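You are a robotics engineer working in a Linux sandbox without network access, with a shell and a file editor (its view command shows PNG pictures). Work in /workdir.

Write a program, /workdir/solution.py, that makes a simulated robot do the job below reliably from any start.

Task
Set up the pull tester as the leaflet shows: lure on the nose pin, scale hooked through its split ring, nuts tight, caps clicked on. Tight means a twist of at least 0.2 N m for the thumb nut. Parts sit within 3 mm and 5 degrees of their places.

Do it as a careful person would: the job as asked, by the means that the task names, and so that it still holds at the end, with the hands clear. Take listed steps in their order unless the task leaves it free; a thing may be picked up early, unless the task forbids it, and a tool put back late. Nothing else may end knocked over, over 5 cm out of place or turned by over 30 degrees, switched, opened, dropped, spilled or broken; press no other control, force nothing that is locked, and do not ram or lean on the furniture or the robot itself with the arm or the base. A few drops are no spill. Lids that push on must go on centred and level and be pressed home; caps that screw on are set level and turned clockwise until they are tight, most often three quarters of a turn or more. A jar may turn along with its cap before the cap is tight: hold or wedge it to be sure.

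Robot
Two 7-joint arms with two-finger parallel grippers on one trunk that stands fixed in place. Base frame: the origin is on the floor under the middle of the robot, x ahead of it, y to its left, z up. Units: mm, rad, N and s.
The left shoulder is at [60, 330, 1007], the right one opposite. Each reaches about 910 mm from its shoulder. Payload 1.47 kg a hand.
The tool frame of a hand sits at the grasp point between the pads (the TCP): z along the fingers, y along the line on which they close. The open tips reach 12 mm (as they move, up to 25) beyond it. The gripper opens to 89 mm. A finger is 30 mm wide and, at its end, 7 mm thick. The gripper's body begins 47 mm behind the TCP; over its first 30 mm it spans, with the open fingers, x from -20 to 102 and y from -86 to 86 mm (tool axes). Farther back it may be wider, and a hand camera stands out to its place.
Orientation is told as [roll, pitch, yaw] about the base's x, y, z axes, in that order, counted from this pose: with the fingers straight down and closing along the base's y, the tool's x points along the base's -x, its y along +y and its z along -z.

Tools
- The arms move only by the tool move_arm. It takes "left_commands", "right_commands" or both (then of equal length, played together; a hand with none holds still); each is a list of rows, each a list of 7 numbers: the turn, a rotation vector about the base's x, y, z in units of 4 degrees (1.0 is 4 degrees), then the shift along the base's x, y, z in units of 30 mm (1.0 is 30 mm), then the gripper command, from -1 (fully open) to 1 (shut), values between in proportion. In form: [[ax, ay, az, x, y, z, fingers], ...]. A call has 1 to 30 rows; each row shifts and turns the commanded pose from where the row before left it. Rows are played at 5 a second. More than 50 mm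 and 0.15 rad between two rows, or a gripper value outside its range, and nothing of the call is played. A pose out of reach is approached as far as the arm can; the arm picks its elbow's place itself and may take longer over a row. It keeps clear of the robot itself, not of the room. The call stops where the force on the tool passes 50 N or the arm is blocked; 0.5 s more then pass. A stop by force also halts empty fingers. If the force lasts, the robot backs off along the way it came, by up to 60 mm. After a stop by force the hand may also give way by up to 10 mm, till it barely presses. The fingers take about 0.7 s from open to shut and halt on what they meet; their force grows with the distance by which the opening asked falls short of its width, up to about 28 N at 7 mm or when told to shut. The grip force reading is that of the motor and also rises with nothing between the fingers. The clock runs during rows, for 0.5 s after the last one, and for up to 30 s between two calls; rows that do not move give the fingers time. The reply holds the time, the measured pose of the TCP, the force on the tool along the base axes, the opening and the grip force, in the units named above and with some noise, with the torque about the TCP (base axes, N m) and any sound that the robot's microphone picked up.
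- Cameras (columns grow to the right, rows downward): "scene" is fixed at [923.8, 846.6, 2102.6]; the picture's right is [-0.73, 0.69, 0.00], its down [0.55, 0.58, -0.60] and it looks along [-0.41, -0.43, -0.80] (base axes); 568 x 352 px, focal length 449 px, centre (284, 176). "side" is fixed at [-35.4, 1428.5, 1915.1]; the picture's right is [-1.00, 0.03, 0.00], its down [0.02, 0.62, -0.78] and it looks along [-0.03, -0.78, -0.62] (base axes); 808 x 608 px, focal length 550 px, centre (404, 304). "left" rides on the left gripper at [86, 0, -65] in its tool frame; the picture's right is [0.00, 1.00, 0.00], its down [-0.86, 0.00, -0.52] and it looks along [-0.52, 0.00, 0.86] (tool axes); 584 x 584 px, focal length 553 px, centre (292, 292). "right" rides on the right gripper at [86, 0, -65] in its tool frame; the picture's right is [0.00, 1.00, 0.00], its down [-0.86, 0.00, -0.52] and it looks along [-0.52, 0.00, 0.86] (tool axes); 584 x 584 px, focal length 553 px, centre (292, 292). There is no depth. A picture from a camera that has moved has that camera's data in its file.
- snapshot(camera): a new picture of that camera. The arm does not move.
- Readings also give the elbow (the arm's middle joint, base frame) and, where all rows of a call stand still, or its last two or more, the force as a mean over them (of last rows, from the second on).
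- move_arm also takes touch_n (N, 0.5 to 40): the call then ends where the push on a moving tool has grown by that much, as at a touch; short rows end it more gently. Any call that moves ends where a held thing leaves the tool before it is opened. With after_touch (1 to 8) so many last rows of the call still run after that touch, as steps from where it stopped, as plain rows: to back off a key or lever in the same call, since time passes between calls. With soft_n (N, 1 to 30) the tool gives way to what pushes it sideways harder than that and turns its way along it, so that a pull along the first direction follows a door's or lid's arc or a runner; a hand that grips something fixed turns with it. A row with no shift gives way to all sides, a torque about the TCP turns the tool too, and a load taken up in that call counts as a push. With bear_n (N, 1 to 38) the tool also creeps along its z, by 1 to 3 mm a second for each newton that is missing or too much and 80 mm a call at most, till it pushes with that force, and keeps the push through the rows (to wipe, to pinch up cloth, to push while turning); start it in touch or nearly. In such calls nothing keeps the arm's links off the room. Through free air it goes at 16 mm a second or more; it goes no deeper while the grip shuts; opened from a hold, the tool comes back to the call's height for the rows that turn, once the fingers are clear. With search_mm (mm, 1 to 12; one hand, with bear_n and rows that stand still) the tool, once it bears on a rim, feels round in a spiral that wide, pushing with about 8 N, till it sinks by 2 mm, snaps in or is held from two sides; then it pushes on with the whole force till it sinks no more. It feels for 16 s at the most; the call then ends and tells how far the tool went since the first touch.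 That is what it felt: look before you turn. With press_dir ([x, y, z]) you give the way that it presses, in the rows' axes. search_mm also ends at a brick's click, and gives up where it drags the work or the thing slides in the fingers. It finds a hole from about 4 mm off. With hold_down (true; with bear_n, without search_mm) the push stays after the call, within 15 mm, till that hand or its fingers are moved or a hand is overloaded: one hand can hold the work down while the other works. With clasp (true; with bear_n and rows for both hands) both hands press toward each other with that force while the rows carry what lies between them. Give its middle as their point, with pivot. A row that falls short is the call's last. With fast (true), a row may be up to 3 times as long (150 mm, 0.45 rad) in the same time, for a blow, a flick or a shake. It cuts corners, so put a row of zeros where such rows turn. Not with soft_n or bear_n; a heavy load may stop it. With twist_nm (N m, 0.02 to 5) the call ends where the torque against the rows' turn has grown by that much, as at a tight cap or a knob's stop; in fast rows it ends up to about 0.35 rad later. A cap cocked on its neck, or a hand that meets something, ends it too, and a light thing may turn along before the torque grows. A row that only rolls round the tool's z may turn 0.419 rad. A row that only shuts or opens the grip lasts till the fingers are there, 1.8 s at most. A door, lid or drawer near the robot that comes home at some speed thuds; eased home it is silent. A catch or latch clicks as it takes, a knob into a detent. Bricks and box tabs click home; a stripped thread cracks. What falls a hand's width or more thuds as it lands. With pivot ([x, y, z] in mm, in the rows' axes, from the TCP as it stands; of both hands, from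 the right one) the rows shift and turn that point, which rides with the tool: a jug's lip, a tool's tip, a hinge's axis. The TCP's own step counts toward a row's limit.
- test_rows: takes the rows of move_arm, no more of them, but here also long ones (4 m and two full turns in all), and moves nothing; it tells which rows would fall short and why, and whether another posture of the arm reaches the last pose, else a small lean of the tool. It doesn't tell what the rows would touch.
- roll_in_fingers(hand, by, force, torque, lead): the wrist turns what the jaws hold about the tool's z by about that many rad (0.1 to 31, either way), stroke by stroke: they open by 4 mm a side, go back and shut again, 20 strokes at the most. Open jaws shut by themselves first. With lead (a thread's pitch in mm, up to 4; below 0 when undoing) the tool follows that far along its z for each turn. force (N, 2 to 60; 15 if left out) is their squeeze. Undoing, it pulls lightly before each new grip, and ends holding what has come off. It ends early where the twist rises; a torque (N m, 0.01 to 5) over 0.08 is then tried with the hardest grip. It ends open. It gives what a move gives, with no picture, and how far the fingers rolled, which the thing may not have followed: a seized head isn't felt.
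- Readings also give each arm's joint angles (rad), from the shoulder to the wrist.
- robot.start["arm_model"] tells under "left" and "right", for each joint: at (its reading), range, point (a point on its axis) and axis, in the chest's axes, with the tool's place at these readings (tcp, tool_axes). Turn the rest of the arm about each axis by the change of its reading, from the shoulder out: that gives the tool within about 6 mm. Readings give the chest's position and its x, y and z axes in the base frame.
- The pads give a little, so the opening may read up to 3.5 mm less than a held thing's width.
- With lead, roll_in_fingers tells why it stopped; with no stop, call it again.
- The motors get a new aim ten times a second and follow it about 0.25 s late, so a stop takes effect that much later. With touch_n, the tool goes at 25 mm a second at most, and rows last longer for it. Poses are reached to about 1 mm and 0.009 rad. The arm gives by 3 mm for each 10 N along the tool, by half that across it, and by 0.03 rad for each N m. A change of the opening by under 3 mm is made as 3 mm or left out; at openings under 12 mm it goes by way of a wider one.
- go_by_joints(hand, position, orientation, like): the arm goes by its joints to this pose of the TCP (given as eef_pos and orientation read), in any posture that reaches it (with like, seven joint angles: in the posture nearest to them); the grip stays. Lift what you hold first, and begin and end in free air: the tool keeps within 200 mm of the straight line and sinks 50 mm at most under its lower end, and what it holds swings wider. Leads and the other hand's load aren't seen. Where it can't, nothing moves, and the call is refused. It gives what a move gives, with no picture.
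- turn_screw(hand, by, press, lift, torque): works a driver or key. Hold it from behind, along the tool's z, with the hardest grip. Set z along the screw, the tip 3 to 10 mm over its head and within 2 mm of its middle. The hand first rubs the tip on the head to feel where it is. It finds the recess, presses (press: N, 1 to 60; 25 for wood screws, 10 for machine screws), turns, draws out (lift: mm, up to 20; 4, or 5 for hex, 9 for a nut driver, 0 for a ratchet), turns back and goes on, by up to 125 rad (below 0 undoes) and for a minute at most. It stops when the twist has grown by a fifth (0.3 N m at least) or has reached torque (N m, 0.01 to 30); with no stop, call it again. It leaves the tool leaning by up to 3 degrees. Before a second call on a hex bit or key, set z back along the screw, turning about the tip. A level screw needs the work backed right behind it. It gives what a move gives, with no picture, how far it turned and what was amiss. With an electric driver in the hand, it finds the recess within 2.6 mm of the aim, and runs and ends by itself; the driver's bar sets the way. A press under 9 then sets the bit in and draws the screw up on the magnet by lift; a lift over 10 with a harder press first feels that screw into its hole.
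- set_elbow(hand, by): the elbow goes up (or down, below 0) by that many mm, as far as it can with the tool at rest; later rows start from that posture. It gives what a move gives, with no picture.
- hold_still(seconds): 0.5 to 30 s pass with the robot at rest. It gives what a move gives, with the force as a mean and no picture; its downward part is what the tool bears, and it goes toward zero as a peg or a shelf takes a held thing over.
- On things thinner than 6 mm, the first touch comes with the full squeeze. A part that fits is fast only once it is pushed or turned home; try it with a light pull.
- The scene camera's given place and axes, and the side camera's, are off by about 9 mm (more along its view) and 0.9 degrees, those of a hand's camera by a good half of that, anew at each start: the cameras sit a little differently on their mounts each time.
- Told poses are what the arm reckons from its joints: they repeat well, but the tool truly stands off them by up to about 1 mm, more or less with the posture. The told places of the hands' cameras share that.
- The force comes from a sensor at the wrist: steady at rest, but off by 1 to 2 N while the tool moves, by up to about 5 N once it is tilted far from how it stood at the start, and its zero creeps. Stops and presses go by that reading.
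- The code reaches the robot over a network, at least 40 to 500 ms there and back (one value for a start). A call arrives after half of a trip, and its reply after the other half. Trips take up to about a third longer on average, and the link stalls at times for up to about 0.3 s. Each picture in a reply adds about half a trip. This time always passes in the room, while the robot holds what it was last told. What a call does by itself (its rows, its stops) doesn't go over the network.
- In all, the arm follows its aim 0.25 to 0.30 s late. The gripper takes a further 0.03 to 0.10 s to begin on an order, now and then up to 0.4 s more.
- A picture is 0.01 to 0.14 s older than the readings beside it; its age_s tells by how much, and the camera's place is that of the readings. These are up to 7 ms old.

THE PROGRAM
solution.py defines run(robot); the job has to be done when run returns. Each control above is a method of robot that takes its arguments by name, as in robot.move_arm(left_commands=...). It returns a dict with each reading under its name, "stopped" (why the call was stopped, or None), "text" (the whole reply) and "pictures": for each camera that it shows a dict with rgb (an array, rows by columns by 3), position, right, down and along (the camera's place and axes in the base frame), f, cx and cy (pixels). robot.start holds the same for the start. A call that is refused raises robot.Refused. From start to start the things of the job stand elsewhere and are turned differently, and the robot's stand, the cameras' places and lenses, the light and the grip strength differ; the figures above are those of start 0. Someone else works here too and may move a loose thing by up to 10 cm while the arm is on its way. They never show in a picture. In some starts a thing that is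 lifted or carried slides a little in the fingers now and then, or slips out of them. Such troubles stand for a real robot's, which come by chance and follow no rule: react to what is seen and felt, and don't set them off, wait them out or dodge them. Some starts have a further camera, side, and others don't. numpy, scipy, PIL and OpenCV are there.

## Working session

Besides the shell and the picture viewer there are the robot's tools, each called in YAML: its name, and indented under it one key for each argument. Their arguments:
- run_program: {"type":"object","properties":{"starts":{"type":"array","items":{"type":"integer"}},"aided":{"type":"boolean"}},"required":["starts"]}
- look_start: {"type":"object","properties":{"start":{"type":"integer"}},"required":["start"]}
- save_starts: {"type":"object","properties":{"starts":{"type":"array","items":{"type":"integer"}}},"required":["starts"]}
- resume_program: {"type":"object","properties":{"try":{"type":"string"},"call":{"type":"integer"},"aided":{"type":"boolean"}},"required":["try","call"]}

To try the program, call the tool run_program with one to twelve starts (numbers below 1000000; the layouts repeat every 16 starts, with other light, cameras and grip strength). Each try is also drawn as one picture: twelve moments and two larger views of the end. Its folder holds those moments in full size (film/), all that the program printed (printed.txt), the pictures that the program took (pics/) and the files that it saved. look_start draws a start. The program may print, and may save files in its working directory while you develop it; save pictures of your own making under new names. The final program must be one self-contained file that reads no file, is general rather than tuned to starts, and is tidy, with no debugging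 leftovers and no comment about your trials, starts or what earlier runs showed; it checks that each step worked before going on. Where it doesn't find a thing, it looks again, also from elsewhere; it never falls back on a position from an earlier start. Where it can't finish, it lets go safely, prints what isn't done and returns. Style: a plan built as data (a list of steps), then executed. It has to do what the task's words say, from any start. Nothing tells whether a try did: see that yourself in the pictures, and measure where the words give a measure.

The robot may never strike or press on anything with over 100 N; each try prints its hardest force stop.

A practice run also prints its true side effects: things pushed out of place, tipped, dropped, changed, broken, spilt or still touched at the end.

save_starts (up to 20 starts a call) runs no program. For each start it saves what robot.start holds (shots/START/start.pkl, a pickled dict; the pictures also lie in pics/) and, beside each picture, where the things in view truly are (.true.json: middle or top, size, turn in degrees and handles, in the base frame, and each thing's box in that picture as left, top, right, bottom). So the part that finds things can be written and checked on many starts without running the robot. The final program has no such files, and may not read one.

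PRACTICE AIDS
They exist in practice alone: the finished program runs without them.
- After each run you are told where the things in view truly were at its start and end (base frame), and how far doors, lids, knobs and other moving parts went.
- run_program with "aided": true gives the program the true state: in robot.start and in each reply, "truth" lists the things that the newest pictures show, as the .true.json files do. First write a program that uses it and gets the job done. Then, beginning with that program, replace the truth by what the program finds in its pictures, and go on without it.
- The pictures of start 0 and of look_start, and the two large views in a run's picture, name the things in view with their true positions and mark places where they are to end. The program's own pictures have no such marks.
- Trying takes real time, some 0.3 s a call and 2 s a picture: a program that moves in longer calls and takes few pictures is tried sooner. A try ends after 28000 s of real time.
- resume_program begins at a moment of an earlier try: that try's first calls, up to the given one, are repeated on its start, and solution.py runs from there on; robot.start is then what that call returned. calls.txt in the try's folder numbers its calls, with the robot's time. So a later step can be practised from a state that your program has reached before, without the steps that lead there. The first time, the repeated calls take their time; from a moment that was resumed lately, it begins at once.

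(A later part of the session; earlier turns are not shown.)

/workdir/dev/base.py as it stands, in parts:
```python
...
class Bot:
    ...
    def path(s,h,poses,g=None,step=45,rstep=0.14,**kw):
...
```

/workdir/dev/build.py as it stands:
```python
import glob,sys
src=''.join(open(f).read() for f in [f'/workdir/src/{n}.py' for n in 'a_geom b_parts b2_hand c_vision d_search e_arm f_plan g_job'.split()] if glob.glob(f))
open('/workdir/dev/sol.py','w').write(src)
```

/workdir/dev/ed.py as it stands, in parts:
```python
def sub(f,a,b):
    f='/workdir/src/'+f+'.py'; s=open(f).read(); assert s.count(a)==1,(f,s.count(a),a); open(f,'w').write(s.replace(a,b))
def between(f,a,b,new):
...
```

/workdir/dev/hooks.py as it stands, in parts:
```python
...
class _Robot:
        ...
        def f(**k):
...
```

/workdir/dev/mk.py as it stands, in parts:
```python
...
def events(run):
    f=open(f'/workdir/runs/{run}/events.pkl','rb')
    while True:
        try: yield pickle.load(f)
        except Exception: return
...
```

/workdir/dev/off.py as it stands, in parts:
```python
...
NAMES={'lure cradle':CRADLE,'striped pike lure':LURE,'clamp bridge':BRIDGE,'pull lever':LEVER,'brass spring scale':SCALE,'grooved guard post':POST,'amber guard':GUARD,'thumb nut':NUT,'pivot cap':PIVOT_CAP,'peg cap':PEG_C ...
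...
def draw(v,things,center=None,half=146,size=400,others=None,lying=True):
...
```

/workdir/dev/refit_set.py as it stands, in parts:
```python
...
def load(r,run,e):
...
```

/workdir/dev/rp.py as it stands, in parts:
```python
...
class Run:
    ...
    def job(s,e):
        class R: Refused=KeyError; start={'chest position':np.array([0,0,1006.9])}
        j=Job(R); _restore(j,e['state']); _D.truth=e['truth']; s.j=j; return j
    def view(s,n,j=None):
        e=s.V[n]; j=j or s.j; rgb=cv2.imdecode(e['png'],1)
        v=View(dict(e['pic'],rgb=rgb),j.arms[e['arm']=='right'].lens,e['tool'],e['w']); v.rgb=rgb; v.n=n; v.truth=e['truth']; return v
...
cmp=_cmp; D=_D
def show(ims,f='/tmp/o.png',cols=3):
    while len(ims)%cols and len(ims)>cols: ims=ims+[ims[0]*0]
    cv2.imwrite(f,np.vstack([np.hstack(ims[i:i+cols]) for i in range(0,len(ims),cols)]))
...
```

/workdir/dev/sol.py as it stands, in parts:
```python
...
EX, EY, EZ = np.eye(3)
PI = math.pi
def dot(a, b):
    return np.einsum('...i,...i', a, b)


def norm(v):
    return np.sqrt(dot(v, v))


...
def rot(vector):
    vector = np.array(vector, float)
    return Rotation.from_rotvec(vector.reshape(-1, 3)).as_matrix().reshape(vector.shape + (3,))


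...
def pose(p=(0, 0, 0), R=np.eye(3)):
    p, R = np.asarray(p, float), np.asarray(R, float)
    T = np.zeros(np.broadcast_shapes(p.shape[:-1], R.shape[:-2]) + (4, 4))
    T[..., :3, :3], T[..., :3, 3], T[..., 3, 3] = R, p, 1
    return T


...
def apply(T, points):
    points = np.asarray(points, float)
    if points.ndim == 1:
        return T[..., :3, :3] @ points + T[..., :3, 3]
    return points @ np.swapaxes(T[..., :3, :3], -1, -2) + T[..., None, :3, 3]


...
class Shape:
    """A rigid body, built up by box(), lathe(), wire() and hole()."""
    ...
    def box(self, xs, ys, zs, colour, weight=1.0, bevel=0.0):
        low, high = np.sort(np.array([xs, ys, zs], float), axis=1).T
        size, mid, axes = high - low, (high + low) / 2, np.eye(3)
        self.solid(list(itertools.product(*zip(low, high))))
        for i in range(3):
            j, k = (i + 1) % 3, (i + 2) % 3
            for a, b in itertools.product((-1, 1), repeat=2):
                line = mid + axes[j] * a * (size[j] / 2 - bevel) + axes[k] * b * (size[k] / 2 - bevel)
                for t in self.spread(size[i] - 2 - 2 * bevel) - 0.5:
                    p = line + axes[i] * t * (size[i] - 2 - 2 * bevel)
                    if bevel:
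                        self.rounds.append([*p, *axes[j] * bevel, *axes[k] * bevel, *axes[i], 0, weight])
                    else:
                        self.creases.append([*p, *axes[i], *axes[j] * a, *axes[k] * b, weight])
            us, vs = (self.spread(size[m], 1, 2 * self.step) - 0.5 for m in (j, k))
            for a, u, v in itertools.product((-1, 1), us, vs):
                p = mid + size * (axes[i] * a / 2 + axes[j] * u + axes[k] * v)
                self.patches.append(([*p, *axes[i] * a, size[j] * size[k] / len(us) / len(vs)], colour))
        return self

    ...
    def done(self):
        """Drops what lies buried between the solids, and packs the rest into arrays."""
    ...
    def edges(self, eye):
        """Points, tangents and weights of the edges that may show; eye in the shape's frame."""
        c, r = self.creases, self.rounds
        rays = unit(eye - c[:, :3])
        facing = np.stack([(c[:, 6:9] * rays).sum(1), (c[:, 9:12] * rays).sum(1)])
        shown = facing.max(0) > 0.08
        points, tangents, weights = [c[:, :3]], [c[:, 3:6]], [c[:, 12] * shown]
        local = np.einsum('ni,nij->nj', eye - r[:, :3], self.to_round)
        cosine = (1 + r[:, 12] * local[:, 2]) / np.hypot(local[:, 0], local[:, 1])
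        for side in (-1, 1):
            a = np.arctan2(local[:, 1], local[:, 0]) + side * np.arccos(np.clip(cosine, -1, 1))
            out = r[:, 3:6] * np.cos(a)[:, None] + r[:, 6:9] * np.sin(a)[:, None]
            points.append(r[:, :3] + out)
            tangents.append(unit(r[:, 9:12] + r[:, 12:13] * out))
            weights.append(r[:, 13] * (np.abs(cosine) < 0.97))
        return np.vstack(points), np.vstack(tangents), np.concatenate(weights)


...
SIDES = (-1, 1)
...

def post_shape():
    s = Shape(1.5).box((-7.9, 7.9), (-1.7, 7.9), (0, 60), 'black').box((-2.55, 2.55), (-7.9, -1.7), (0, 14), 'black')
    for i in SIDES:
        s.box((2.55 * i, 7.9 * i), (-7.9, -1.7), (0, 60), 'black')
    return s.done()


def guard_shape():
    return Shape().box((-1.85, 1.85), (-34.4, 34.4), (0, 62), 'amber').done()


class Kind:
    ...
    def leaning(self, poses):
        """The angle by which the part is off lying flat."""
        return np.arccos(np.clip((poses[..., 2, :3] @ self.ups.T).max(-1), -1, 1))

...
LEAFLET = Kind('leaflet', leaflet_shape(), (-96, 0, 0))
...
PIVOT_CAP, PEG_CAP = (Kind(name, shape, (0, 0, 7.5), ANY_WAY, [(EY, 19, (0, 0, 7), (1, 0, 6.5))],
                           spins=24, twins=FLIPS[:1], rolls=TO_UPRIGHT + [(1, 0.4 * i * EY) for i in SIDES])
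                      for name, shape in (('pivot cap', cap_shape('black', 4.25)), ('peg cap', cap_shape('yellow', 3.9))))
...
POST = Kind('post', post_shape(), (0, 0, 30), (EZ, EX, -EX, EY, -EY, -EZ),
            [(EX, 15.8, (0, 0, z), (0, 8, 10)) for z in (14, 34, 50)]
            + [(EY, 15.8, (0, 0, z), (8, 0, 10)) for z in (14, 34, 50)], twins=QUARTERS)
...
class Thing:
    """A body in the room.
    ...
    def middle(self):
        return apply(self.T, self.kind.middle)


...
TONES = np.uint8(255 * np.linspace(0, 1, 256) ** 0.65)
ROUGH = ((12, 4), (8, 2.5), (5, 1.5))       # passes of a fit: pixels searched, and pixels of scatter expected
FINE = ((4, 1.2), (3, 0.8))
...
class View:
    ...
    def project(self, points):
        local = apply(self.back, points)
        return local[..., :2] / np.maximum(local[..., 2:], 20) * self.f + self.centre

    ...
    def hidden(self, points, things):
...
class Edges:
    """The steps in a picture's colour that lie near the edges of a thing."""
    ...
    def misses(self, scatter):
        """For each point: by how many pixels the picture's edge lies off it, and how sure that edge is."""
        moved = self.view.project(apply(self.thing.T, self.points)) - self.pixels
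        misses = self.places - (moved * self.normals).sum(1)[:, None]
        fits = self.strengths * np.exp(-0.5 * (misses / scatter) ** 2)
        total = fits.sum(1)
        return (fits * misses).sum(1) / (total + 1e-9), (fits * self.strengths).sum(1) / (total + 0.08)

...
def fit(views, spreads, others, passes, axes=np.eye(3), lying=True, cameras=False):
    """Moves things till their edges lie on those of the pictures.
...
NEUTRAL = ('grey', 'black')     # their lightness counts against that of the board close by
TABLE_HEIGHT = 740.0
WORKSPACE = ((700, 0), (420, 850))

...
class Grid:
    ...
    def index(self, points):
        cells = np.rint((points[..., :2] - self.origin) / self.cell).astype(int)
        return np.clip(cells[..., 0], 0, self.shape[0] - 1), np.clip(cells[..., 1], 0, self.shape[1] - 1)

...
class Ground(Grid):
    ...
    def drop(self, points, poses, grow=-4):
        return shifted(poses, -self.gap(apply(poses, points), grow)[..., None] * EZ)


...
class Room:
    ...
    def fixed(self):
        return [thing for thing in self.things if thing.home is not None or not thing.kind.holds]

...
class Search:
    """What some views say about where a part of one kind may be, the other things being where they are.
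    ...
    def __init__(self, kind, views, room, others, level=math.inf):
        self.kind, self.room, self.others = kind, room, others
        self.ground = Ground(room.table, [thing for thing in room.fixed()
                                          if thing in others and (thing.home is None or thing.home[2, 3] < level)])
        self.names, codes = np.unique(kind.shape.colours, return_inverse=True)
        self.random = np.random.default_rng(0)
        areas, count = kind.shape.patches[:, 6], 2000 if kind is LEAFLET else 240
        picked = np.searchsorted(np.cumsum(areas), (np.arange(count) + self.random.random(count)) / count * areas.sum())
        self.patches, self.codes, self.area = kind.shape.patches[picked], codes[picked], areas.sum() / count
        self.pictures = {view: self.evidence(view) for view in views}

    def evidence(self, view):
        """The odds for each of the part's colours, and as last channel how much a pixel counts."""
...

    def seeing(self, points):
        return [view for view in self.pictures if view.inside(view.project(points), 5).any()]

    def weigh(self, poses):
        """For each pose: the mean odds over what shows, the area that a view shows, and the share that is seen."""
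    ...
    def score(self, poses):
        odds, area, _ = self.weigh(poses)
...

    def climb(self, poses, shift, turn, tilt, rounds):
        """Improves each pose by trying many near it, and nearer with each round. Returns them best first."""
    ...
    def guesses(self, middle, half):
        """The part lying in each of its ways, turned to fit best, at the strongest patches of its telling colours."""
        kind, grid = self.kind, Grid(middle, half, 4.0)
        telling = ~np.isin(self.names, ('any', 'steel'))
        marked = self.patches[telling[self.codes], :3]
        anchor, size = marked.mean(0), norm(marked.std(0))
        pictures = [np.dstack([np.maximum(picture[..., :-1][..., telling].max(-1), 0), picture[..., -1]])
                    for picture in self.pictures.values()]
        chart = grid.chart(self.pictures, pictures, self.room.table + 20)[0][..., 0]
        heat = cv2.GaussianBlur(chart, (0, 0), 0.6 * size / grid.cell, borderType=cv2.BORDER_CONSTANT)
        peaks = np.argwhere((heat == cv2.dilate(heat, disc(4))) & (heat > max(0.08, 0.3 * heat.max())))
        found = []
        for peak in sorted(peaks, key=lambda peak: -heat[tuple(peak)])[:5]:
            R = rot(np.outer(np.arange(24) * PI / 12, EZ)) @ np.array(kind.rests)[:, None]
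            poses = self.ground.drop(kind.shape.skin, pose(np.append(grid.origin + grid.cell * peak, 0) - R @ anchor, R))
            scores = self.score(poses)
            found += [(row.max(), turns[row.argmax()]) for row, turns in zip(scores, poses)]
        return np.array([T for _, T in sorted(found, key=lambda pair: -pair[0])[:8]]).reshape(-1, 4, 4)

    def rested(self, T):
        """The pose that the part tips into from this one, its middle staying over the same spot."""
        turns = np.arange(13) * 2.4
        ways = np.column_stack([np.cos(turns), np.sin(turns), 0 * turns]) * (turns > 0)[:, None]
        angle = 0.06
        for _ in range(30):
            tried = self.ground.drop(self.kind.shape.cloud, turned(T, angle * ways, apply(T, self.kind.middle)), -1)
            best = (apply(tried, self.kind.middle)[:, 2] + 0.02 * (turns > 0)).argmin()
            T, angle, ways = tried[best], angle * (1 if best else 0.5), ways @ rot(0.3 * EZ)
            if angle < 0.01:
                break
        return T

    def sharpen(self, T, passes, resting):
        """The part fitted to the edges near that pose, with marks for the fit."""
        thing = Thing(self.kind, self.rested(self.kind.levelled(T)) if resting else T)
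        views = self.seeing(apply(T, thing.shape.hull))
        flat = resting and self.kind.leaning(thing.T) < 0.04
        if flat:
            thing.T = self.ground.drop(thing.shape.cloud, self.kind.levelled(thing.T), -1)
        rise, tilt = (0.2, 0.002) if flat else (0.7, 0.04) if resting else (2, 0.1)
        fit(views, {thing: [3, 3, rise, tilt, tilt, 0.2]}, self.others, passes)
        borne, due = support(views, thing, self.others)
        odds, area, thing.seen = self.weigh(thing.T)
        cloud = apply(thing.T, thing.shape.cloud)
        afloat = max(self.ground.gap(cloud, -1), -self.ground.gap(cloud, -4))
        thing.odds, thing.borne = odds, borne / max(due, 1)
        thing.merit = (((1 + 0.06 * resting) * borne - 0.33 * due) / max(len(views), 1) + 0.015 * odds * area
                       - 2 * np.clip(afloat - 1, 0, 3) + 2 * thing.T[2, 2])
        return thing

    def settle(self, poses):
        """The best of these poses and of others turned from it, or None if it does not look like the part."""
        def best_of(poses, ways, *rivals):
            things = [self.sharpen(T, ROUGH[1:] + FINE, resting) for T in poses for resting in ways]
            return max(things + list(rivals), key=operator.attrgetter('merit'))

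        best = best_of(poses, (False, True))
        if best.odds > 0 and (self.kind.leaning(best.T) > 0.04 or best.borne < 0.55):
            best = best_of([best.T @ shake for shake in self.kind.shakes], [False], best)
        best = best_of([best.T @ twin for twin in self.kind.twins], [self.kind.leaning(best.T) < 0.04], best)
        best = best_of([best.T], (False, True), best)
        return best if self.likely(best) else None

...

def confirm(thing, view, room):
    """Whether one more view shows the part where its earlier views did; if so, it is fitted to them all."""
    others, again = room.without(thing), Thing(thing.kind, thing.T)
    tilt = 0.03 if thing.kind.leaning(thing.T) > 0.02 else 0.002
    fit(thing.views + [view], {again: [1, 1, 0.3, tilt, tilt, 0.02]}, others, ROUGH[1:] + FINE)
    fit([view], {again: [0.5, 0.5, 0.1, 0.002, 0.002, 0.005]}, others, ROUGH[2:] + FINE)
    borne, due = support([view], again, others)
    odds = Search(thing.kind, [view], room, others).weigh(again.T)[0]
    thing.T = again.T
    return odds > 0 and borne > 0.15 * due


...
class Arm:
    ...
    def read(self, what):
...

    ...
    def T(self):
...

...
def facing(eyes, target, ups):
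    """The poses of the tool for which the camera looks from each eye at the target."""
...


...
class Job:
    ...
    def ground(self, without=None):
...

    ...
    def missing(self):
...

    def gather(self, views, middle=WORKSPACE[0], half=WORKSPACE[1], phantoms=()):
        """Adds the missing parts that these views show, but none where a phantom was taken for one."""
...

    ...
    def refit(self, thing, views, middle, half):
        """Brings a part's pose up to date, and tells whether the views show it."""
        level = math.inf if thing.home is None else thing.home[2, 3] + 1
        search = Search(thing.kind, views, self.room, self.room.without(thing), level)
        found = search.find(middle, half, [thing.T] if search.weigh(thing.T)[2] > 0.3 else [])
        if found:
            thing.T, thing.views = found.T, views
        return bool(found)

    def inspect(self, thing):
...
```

View /tmp/o.png

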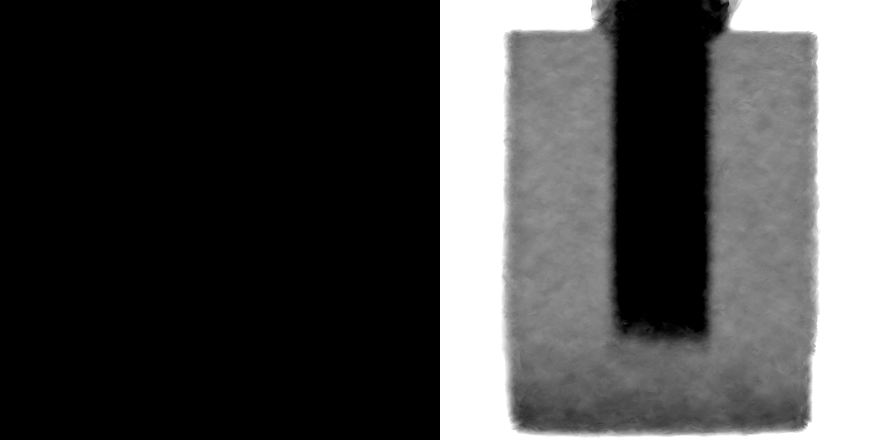

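```bash
cd /workdir; ./dev/x 400 <<'EOF'
from refit_set import load
R=pickle.load(open('/tmp/tw.pkl','rb'))
U=[c for c in R if c['tilt']<10 and sum(h['ok'] for h in c['H'])==1]
acc=[]
g=np.arange(-11,11,.05); X,Y=np.meshgrid(g,g)
runs={}
for c in U:
    if c['z']>785: continue
    r=runs.get(c['run']) or Run(c['run']); runs={c['run']:r}; j,V=load(r,c['run'],r.E[c['i']]); T=[h['T'] for h in c['H'] if h['ok']][0]
    t=Thing(POST,T); fit(V,{t:[1,1,1,.02,.02,.05]},j.room.fixed(),FINE); T=t.T
    for v in V:
        P=apply(T,np.dstack([X,Y,0*X+60]).reshape(-1,3)); im=cv2.remap(np.float32(TONES[v.rgb].mean(-1)),np.float32(v.project(P).reshape(len(g),-1,2)),None,cv2.INTER_LINEAR)
        ref=np.median(im[(abs(X)<5)&(Y>0)&(Y<6)])
        if ref>0: acc.append(np.clip(np.abs(im/ref-1),0,.3))
m=np.mean(acc,0)
row=m[(g>-7)&(g<-3)].mean(0); print([(round(a,1),round(b)) for a,b in zip(g[::5],row[::5]*100) if 2<abs(a)<4.6 or 7<abs(a)<9])
col=m[:,abs(g)<2].mean(1); print([(round(a,1),round(b)) for a,b in zip(g[::5],col[::5]*100) if -3<a<0 or 7<a<9])
cv2.imwrite('/tmp/o.png',np.uint8(m*850))
EOF
```

```text
[(np.float64(-9.0), 28), (np.float64(-8.7), 28), (np.float64(-8.5), 28), (np.float64(-8.2), 27), (np.float64(-8.0), 21), (np.float64(-7.7), 10), (np.float64(-7.5), 7), (np.float64(-7.2), 6), (np.float64(-4.5), 5), (np.float64(-4.2), 5), (np.float64(-4.0), 7), (np.float64(-3.7), 13), (np.float64(-3.5), 22), (np.float64(-3.2), 27), (np.float64(-3.0), 28), (np.float64(-2.7), 29), (np.float64(-2.5), 29), (np.float64(-2.2), 29), (np.float64(2.0), 29), (np.float64(2.3), 29), (np.float64(2.5), 28), (np.float64(2.8), 29), (np.float64(3.0), 29), (np.float64(3.3), 25), (np.float64(3.5), 21), (np.float64(3.8), 10), (np.float64(4.0), 5), (np.float64(4.3), 4), (np.float64(4.5), 4), (np.float64(7.0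), 4), (np.float64(7.3), 4), (np.float64(7.5), 6), (np.float64(7.8), 11), (np.float64(8.0), 19), (np.float64(8.3), 25), (np.float64(8.5), 26), (np.float64(8.8), 27)]
[(np.float64(-3.0), 29), (np.float64(-2.7), 29), (np.float64(-2.5), 29), (np.float64(-2.2), 29), (np.float64(-2.0), 27), (np.float64(-1.7), 21), (np.float64(-1.5), 11), (np.float64(-1.2), 5), (np.float64(-1.0), 3), (np.float64(-0.7), 3), (np.float64(-0.5), 2), (np.float64(-0.2), 2), (np.float64(7.0), 3), (np.float64(7.3), 4), (np.float64(7.5), 8), (np.float64(7.8), 13), (np.float64(8.0), 21), (np.float64(8.3), 26), (np.float64(8.5), 27), (np.float64(8.8), 27)]
```

View /tmp/o.png

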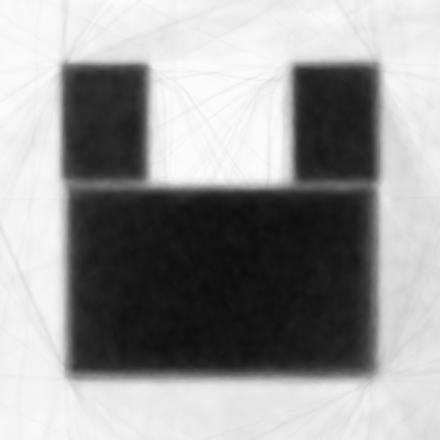

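```bash
cd /workdir; cat dev/ed.py; cat > /tmp/e1.py <<'EOF'
import sys; sys.path.insert(0,'/workdir/dev')
import re
def sub(f,a,b):
    p='/workdir/src/'+f+'.py'; s=open(p).read(); assert s.count(a)==1,(f,a,s.count(a)); open(p,'w').write(s.replace(a,b))
def between(f,a,b,new):
    p='/workdir/src/'+f+'.py'; s=open(p).read(); i=s.index(a); k=s.index(b,i); open(p,'w').write(s[:i]+new+s[k:])
sub('a_geom','''        low, high = np.sort(np.array([xs, ys, zs], float), axis=1).T
''','''        """weight tells how well the edges show: one number, or one for those along each axis."""
        low, high = np.sort(np.array([xs, ys, zs], float), axis=1).T
''')
sub('a_geom','''        for i in range(3):
            j, k = (i + 1) % 3, (i + 2) % 3
''','''        for i, weight in enumerate(np.broadcast_to(weight, 3)):
            j, k = (i + 1) % 3, (i + 2) % 3
''')
between('b_parts','def post_shape','def guard_shape','''def post_shape():
    ends = (2.2, 2.2, 0.35)
    s = Shape(1.5).box((-7.9, 7.9), (-1.7, 7.9), (0, 60), 'black', ends)
    s.box((-2.45, 2.45), (-7.9, -1.7), (0, 14), 'black', 0.5)
    for i in SIDES:
        s.box((2.45 * i, 7.9 * i), (-7.9, -1.7), (0, 58), 'black', 0.35)
        s.box((3.5 * i, 7.9 * i), (-7.9, -1.7), (58, 60), 'black', ends)
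    return s.done()


''')
between('d_search','        found = []\n        for peak in sorted','    def rested','''        found = []
        for peak in sorted(peaks, key=lambda peak: -heat[tuple(peak)])[:10]:
            R = rot(np.outer(np.arange(24) * PI / 12, EZ)) @ np.array(kind.rests)[:, None]
            poses = self.ground.drop(kind.shape.skin, pose(np.append(grid.origin + grid.cell * peak, 0) - R @ anchor, R))
            scores = self.score(poses)
            found.append((scores.max(), poses[np.arange(len(poses)), scores.argmax(1)]))
        return [poses for _, poses in sorted(found, key=lambda pair: -pair[0])]

''')
sub('d_search','''        """The part lying in each of its ways, turned to fit best, at the strongest patches of its telling colours."""''',
 '''        """For the strongest patches of the part's telling colours: the part lying there in each of its ways."""''')
sub('d_search','heat > max(0.08, 0.3 * heat.max())','heat > max(0.08, 0.25 * heat.max())')
sub('d_search','thing.odds, thing.borne = odds, borne / max(due, 1)','thing.odds, thing.borne, thing.resting, thing.afloat = odds, borne / max(due, 1), resting, afloat')
between('d_search','    def settle','def confirm','''    def best_of(self, poses, ways, *rivals):
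        things = [self.sharpen(T, ROUGH[1:] + FINE, resting) for T in poses for resting in ways]
        return max(things + list(rivals), key=operator.attrgetter('merit'))

    def settle(self, poses):
        """The best of these poses and of others turned from it."""
        best = self.best_of(poses, (False, True))
        if best.odds > 0 and best.borne > 0.15:
            if self.kind.leaning(best.T) > 0.04 or best.borne < CONVINCING:
                best = self.best_of([best.T @ shake for shake in self.kind.shakes], [False], best)
            best = self.best_of([best.T @ twin for twin in self.kind.twins], [best.resting], best)
            best = self.best_of([best.T], (False, True), best)
        return best

    @staticmethod
    def likely(thing):
        return thing.odds > min(0.3, 1.8 - 4 * thing.borne) and thing.borne > 0.25

    def find(self, middle, half, known=()):
        """Goes through the spots where the part may be till it is plainly there, and else takes the likeliest."""
        found = []
        for poses in self.guesses(middle, half) or [()]:
            if len(poses):
                poses = self.climb(self.climb(poses, 6, 0.2, 0.2, 3)[:3], 3, 0.12, 0.15, 8)
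                scores = self.score(poses)
                poses = poses[scores >= scores[0] - 0.3 * abs(scores[0])]
            poses, known = [*poses, *known], ()
            found += filter(self.likely, [self.settle(poses)] if poses else [])
            if any(thing.borne > CONVINCING and thing.odds > 0.7 for thing in found):
                break
        return max(found, key=operator.attrgetter('merit'), default=None)


''')
sub('d_search',"TABLE_HEIGHT = 740.0\n","CONVINCING = 0.55               # the share of a part's edges that the pictures bear out\nTABLE_HEIGHT = 740.0\n")
EOF
python3 /tmp/e1.py; python3 dev/build.py
cat > dev/ga_set.py <<'EOF'
from refit_set import *
RUNS=[os.path.basename(p) for p in sorted(glob.glob('/workdir/runs/01[3-9]_*')+glob.glob('/workdir/runs/02*_*')) if os.path.exists(p+'/events.pkl')]
def one(run,first=True):
    r=Run(run,70 if first else 10**9); out=[]
    for e in r.E:
        if e['what']!='gather' or (e['args'] and first): continue
        j,V=load(r,run,e); c=len(j.room.things); t0=time.time(); j.gather(V,*e['args'])
        out.append('%s %d %.0fs missing %s'%(run,e['state']['n'],time.time()-t0,[k.name for k in j.missing()]))
        for t in j.room.things[c:]:
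            s=cmp(t); h=t.shape.hull; c=apply(t.T,(h.max(0)+h.min(0))/2)
            d=min([norm(c-x['centre']) for x in D.truth if NAMES.get(x['name']) is t.kind],default=99)
            if d>8 or t.borne<.5: out.append('    %s %.1f/%.2f/%.1f %s'%('PHANTOM' if d>8 else 'weak',t.odds,t.borne,t.afloat,s))
        if first: break
    return out
if __name__=='__main__':
    with mp.Pool(2) as p:
        for o in p.imap(one,sys.argv[1:] or RUNS): print('\n'.join(o),flush=True)
EOF
cd dev; time timeout 570 python3 ga_set.py
```

```text
def sub(f,a,b):
    f='/workdir/src/'+f+'.py'; s=open(f).read(); assert s.count(a)==1,(f,s.count(a),a); open(f,'w').write(s.replace(a,b))
def between(f,a,b,new):
    f='/workdir/src/'+f+'.py'; s=open(f).read(); assert s.count(a)==1,(f,s.count(a),a); i=s.index(a); j=s.index(b,i+1) if b else len(s); open(f,'w').write(s[:i]+new+s[j:])
013_start0 54 18s missing []
013_start11 54 14s missing []
    PHANTOM 1.0/0.37/0.4 lure at [480.   28.4 748.6] tilt 1.4 /0 err [-14.    0.4  -0.4] dyaw -22 BAD
013_start12 54 14s missing []
013_start14 54 15s missing []
013_start5 54 16s missing []
013_start8 54 29s missing []
014_start13 54 21s missing []
014_start33 54 28s missing []
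    weak 0.4/0.47/3.4 guard at [ 619.4 -106.6  781.2] tilt 5.2 /0 err [-0.6 -1.6  0.2] dyaw -0 BAD
014_start34 54 17s missing []
014_start35 54 25s missing []
014_start36 54 13s missing []
014_start39 54 21s missing []
014_start41 54 12s missing []
014_start46 54 23s missing []
    weak 1.2/0.47/0.3 lure at [506.8 324.3 751.8] tilt 23.3 /15 err [-0.2  0.3 -0.2] dyaw -0 BAD
    PHANTOM 0.8/0.51/-1.9 pivot cap at [652.3 101.8 784. ] tilt 93.5 /90 err [175.3 227.8  35. ] dyaw 0 BAD
real	2m24.210s
user	4m26.322s
sys	0m0.394s
```

```bash
cd /workdir; cat > /tmp/e2.py <<'EOF'
import sys; sys.path.insert(0,'/workdir/dev')
from ed import *
sub('d_search','''        self.pictures = {view: self.evidence(view) for view in views}
''','''        self.pictures = {view: self.evidence(view) for view in views}
        self.backdrop = functools.cache(self.backdrop)
''')
sub('d_search','''    def seeing(self, points):''','''    def backdrop(self, view):
        """Points on the edges of the other things, and how plainly this view shows each."""
        found = [Edges(view, thing, self.others, 3) for thing in self.others if thing.kind is not LEAFLET]
        return (np.vstack([apply(edges.thing.T, edges.points) for edges in found] + [np.zeros((0, 3))]),
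                np.concatenate([(edges.misses(0.7)[1] - 0.25) * np.minimum(edges.weights, 1) for edges in found] + [[]]))

    def seen_through(self, thing, view):
        """How much shows of other things' edges that the part would hide."""
        points, plainness = self.backdrop(view)
        return max(plainness[view.hidden(points, [thing])].sum(), 0)

    def seeing(self, points):''')
sub('d_search','''        odds, area, thing.seen = self.weigh(thing.T)
''','''        thing.through = sum(self.seen_through(thing, view) for view in views) / max(due, 1)
        odds, area, thing.seen = self.weigh(thing.T)
''')
EOF
python3 /tmp/e2.py; python3 dev/build.py;  ./dev/x 300 <<'EOF'
r=Run('014_start46',60)
e,j,V,_=r.load('gather',54)
for k in j.missing()[:-1]:
    t=Search(k,V,j.room,j.room.things).find(*WORKSPACE); j.room.things.append(t); print(k.name,t.middle,t.odds,t.borne,t.through,t.merit)
s=Search(PIVOT_CAP,V,j.room,j.room.things)
ims=[]
for P in s.guesses(*WORKSPACE):
    P=s.climb(s.climb(P,6,.2,.2,3)[:3],3,.12,.15,8); t=s.settle(P); print(t.middle,'%.2f %.2f thr %.2f merit %.1f afloat %.1f'%(t.odds,t.borne,t.through,t.merit,t.afloat),len(s.seeing(t.middle[None])))
    if t.borne>.4: ims+=[draw(v,[t],t.middle,40,300,others=j.room.things) for v in s.seeing(t.middle[None])[:2]]
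show(ims,cols=4)
EOF
```

```text
cradle [704.53 325.88 756.3 ] 1.9915681487982877 0.6751053313906791 0.0 235.69759739296543
scale [ 680.89 -333.68  759.65] 1.506735060279696 0.7338029474005727 0.0006949157087429567 179.6504091462292
lever [ 529.6  -282.57  757.51] 1.459045403137451 0.5211401052318484 0.0 92.47897776081649
bridge [551.95 181.74 764.7 ] 1.8707210344544578 0.65399432944734 0.0 111.80133072205145
lure [500.46 334.13 750.93] 1.1722750896025933 0.46919260673609764 0.0014401797685312755 42.54950643095321
guard [ 570.   -104.48  781.46] 1.2482639878614057 0.5605140124715303 0.0023570099894863767 55.8239403038657
post [606.74 -31.16 780.05] 1.9588687497017117 0.6228632515634095 0.0 67.00017691340092
post [574.73  40.66 780.04] 1.9624301902056862 0.5888908296897735 0.0 64.76045472912978
thumb nut [615.66  92.01 759.37] 1.40271349613969 0.6330346543184244 0.0 32.493833626596995
thumb nut [569.55 414.65 749.34] 1.500039930322207 0.682263470130453 0.0 47.24893401391468
peg cap [ 794.44 -161.32  748.96] 0.6435003535702538 0.7581861149189997 0.0 40.56259361702555
[ 552.   -113.68  759.92] 1.48 0.23 thr 0.00 merit 3.1 afloat 0.4 3
[652.79 101.87 784.08] 0.83 0.51 thr 0.09 merit 25.3 afloat -1.9 3
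[ 475.73 -126.42  749.71] 1.48 0.63 thr 0.00 merit 24.1 afloat 1.0 1
[652.45  29.21 784.  ] 0.47 0.48 thr 0.09 merit 20.5 afloat -2.3 3
[ 649.54 -312.31  757.95] 0.44 0.29 thr 0.00 merit 2.9 afloat 0.1 2
[559.73 166.36 757.99] 0.62 0.25 thr 0.00 merit 2.2 afloat 0.0 2
[675.68  30.73 786.94] 0.15 0.52 thr 0.12 merit 20.4 afloat 0.8 3
[535.1  274.15 760.2 ] -0.28 0.35 thr 0.03 merit -1.0 afloat 1.3 3
[647.17 163.35 770.68] -0.82 0.11 thr 0.00 merit -13.0 afloat -2.4 2
[646.12 202.74 772.15] -1.09 0.15 thr 0.00 merit -18.3 afloat 1.9 3
```

View /tmp/o.png

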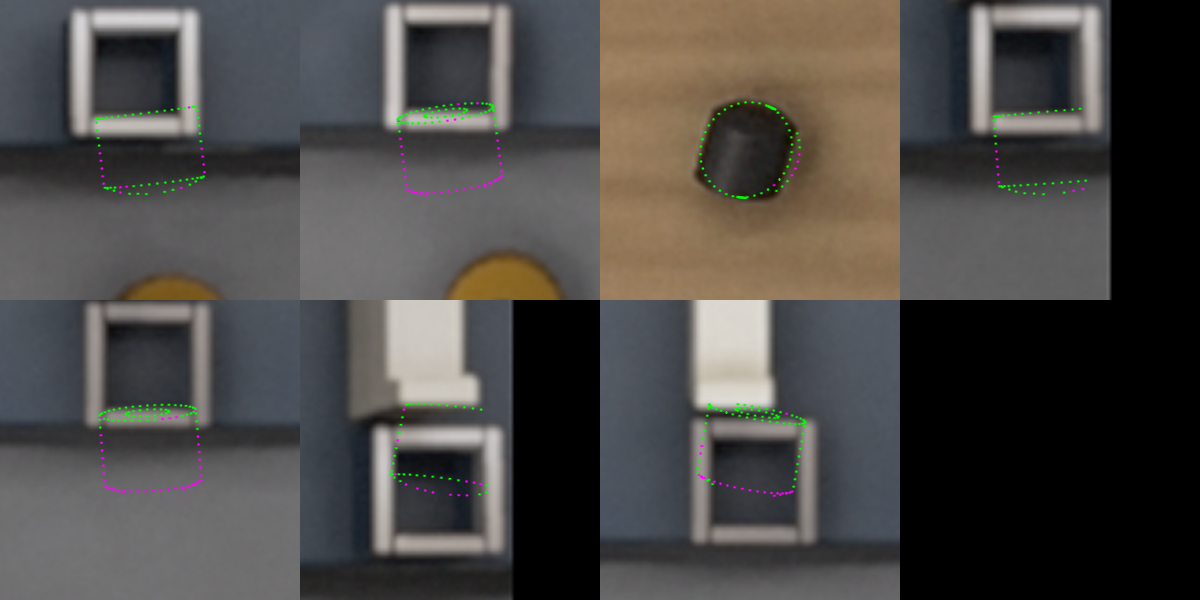

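```bash
cd /workdir; cat > /tmp/e2.py <<'EOF'
import sys; sys.path.insert(0,'/workdir/dev')
from ed import *
sub('a_geom','''        shown = facing.max(0) > 0.08
''','''        flat = dot(c[:, 6:9], c[:, 9:12]) > 0.99
        shown = np.clip((facing.max(0) - 0.08) / np.where(flat, 0.35, 0.04), 0, 1)
''')
sub('d_search','''        thing.through = sum(self.seen_through(thing, view) for view in views) / max(due, 1)
''','''        thing.through = sum(self.seen_through(thing, view) for view in views) / max(due, 1)
        borne -= 2 * thing.through * due
''')
sub('g_job','''            thing.T, thing.views = found.T, views
''','''            thing.T, thing.views = found.T, views
        self.found = found
''')
EOF
python3 /tmp/e2.py; python3 dev/build.py; cat > dev/refit_set.py <<'EOF'
from rp import *
import multiprocessing as mp
def load(r,run,e):
    j=r.job(e); f='/tmp/cal_%s.pkl'%run
    if os.path.exists(f) and run.startswith('013'):
        lens,table=pickle.load(open(f,'rb'))
        for a,l in zip(j.arms,lens): a.lens=l
        dz=table-j.room.table
        for t in j.room.things: t.T[2,3]+=dz
        j.room.table=table
    V=[r.view(n) for n in e['views']]
    D.truth=list({(t['name'],tuple(t['centre'])):t for v in V for t in v.truth}.values())
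    return j,V
def one(run,kinds=None,upto=10**9):
    r=Run(run,upto); out=[]; last=None
    for e in r.E:
        if e['what']!='refit': continue
        first=e['state']['n']!=last; last=e['state']['n']
        if kinds and e['state']['things'][e['thing']][0] not in kinds: continue
        j,V=load(r,run,e); t=j.room.things[e['thing']]; m,h=e['args']
        there=[x for x in D.truth if NAMES.get(x['name']) is t.kind and np.abs(x['centre']-m)[:2].max()<h[0]]
        ok=j.refit(t,V,m,h); s=cmp(t) if ok else 'LOST '+t.kind.name+' '+str(m.round()); f=j.found
        bad=('BAD' in s) or (not ok and there)
        out.append((run,last,first,t.kind.name,bool(bad),s,f and (f.odds,f.borne,f.through,f.afloat),bool(there)))
    return out
def main(runs,kinds=None,all=False):
    with mp.Pool(2) as p: R=sum(p.starmap(one,[(r,kinds,520 if r=='014_start39' else 10**9) for r in runs],1),[])
    pickle.dump(R,open('/tmp/refits.pkl','wb'))
    for run,n,first,k,bad,s,q,there in R:
        if bad or all: print(run[:3],run[9:],n,'*' if first else ' ',s,q and np.round(q,2))
    print(len(R),'cases',sum(x[4] for x in R if x[2]),'bad of the first',sum(x[4] for x in R if not x[2]),'bad of the others')
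R13=['013_start%d'%i for i in (8,14,5,12,0,11)]
R14=['014_start%d'%i for i in (46,36,35,33,34,41,39,13)]
EOF
cd dev; time timeout 575 python3 -c "
from refit_set import *
main(R14)" | cut -c1-150
```

```text
014 46 469 * pivot cap at [647.7 157.3 766.3] tilt 84.9 /90 err [170.7 283.3  17.3] dyaw 0 BAD [0.62 0.33 0.01 0.06]
014 46 531 * pivot cap at [652.6 125.9 771.2] tilt 102.9 /90 err [175.6 251.9  22.2] dyaw 0 BAD [1.07 0.26 0.03 2.24]
014 46 583 * pivot cap at [654.1 129.6 767.1] tilt 91.3 /90 err [177.1 255.6  18.1] dyaw 0 BAD [1.1  0.28 0.01 7.41]
014 46 618 * pivot cap at [654.5 104.5 761.6] tilt 48.8 /90 err [177.5 230.5  12.6] dyaw 0 BAD [ 0.44  0.25  0.01 12.18]
014 46 621 * pivot cap at [655.4 104.2 758. ] tilt 47.6 /90 err [178.4 230.2   9. ] dyaw 0 BAD [ 0.71  0.27  0.01 15.71]
014 46 658 * pivot cap at [569.3  40.1 760.1] tilt 17.8 /90 err [ 92.3 166.1  11.1] dyaw 0 BAD [0.34 0.34 0.01 0.87]
014 46 673 * pivot cap at [553.2 -96.9 758.5] tilt 88.3 /90 err [76.2 29.1  9.5] dyaw 0 BAD [0.76 0.26 0.   1.74]
014 36 91 * lure at [512.9 381.  749.7] tilt 8.9 /16 err [-0.1  0.  -0.3] dyaw -0 BAD [ 1.26  0.6   0.   -0.17]
014 36 988 * post at [670.2  80.  798.9] tilt 1.1 /0 err [0.2 2.  4.9] dyaw -90 BAD [ 1.69  0.41  0.   -2.02]
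014 35 491 * pivot cap at [624.9  -5.  758.4] tilt 0.0 /0 err [ 88.9 100.   10.4] dyaw 0 BAD [1.63 0.32 0.   0.04]
014 35 540 * pivot cap at [627.4 -15.1 758.2] tilt 0.0 /0 err [91.4 89.9 10.2] dyaw 0 BAD [1.82 0.29 0.   0.11]
014 35 554 * pivot cap at [626.3 -11.8 759.7] tilt 11.0 /0 err [90.3 93.2 11.7] dyaw 0 BAD [1.8  0.32 0.   0.31]
014 35 600 * pivot cap at [625.3 -13.9 761.5] tilt 14.2 /0 err [89.3 91.1 13.5] dyaw 0 BAD [1.6  0.39 0.   1.09]
014 35 651 * pivot cap at [624.4 -26.5 760.4] tilt 85.4 /0 err [88.4 78.5 12.4] dyaw 0 BAD [1.79 0.33 0.   0.02]
014 35 684 * pivot cap at [622.3 -26.2 758.3] tilt 0.0 /0 err [86.3 78.8 10.3] dyaw 0 BAD [1.88 0.3  0.   0.03]
014 41 678 * guard at [670.2  63.2 806.3] tilt 0.8 /0 err [ 0.2 -0.8 -2.7] dyaw 0 BAD [1.17 0.56 0.05 1.81]
014 39 289 * thumb nut at [731.2 172.4 809.5] tilt 4.0 /0 err [-0.8  0.4  0.5] dyaw 0 BAD [1.57 0.8  0.01 4.1 ]
014 39 329 * thumb nut at [725.8 169.  804.9] tilt 33.3 /0 err [ 1.8 -5.  -4.1] dyaw 0 BAD [ 1.35  0.61  0.   -2.7 ]
014 39 335 * thumb nut at [725.4 170.9 803.3] tilt 7.7 /0 err [ 1.4 -3.1 -5.7] dyaw 0 BAD [1.04 0.55 0.   0.68]
014 39 367 * thumb nut at [716.3 170.6 802.2] tilt 20.1 /0 err [-3.7 -4.4 -6.8] dyaw 0 BAD [1.49 0.44 0.   1.07]
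014 39 373 * thumb nut at [719.6 171.8 803.4] tilt 4.0 /0 err [-0.4 -3.2 -5.6] dyaw 0 BAD [1.15 0.52 0.   0.86]
014 39 422 * thumb nut at [718.  172.2 803.6] tilt 6.2 /0 err [ 1.  -2.8 -5.4] dyaw 0 BAD [ 0.97  0.51  0.   -0.23]
014 39 476 * thumb nut at [681.9 183.5 802.3] tilt 7.0 /0 err [-0.1  3.5 -6.7] dyaw 0 BAD [1.44 0.55 0.   1.16]
014 39 482 * thumb nut at [682.4 175.3 803. ] tilt 11.1 /0 err [ 0.4 -4.7 -6. ] dyaw 0 BAD [ 1.36  0.49  0.   -0.74]
014 39 499 * thumb nut at [679.3 179.8 808.8] tilt 4.8 /0 err [ 0.3 -1.2 -0.2] dyaw 0 BAD [1.46 0.73 0.   4.73]
014 13 120 * post at [621.7 -19.9 762.6] tilt 93.1 /90 err [-1.3 -4.9  4.6] dyaw 0 BAD [1.76 0.43 0.   3.58]
014 13 215 * post at [669.3   1.2 793.4] tilt 0.1 /180 err [ 0.3 -0.8 -0.6] dyaw 0 BAD [1.43 0.48 0.   0.33]
014 13 395 * guard at [ 569.3 -207.   782. ] tilt 2.6 /3 err [ 1.3 -2.   1. ] dyaw 1 BAD [1.19 0.56 0.   0.97]
279 cases 28 bad of the first 0 bad of the others
real	5m32.521s
user	9m46.416s
sys	0m10.457s
```

```bash
cd /workdir; ./dev/x 300 <<'EOF'
from refit_set import load
R=pickle.load(open('/tmp/refits.pkl','rb'))
for k in sorted({x[3] for x in R}):
    Q=np.array([x[6] for x in R if x[3]==k and x[6] and not x[4]])
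    print(k,len(Q),'odds',np.sort(Q[:,0])[:3],'borne',np.sort(Q[:,1])[:6],'through',np.sort(Q[:,2])[-3:],'afloat',np.sort(Q[:,3])[-3:])
ims=[]
for run,n in (('014_start36',988),('014_start41',678),('014_start13',215)):
    r=Run(run,n+2); e=r.ev('refit',n); j,V=load(r,run,e); t=j.room.things[e['thing']]; j.refit(t,V,*e['args'])
    for v in V: ims+=[draw(v,[],t.middle,130,380),draw(v,[t],t.middle,130,380,others=j.room.things)]
show(ims,cols=4)
EOF
```

```text
bridge 22 odds [1.36 1.38 1.5 ] borne [0.57 0.61 0.63 0.68 0.69 0.69] through [0. 0. 0.] afloat [0.53 0.7  0.76]
cradle 16 odds [1.79 1.82 1.82] borne [0.67 0.71 0.71 0.72 0.72 0.73] through [0.01 0.01 0.02] afloat [0.74 0.83 0.89]
guard 16 odds [-0.02  0.17  0.38] borne [0.5  0.54 0.55 0.55 0.57 0.57] through [0.06 0.07 0.08] afloat [0.52 0.85 1.18]
lever 17 odds [0.65 0.99 1.06] borne [0.56 0.57 0.59 0.6  0.61 0.61] through [0.01 0.01 0.01] afloat [1.32 1.6  1.61]
lure 16 odds [0.92 1.03 1.13] borne [0.46 0.6  0.62 0.62 0.64 0.65] through [0. 0. 0.] afloat [0.9  1.18 2.08]
peg cap 13 odds [1.33 1.36 1.53] borne [0.65 0.67 0.68 0.7  0.71 0.71] through [0. 0. 0.] afloat [0.44 0.45 0.49]
pivot cap 8 odds [1.5  1.56 1.74] borne [0.6  0.68 0.69 0.7  0.72 0.72] through [0. 0. 0.] afloat [0.44 0.45 0.97]
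post 55 odds [0.81 1.25 1.31] borne [0.53 0.54 0.54 0.56 0.57 0.57] through [0. 0. 0.] afloat [0.85 0.93 1.07]
scale 21 odds [1.06 1.18 1.22] borne [0.58 0.59 0.59 0.61 0.62 0.62] through [0.02 0.02 0.02] afloat [1.11 1.14 1.25]
thumb nut 56 odds [1.04 1.06 1.11] borne [0.48 0.53 0.54 0.57 0.63 0.64] through [0.03 0.04 0.04] afloat [5.51 8.84 9.18]
```

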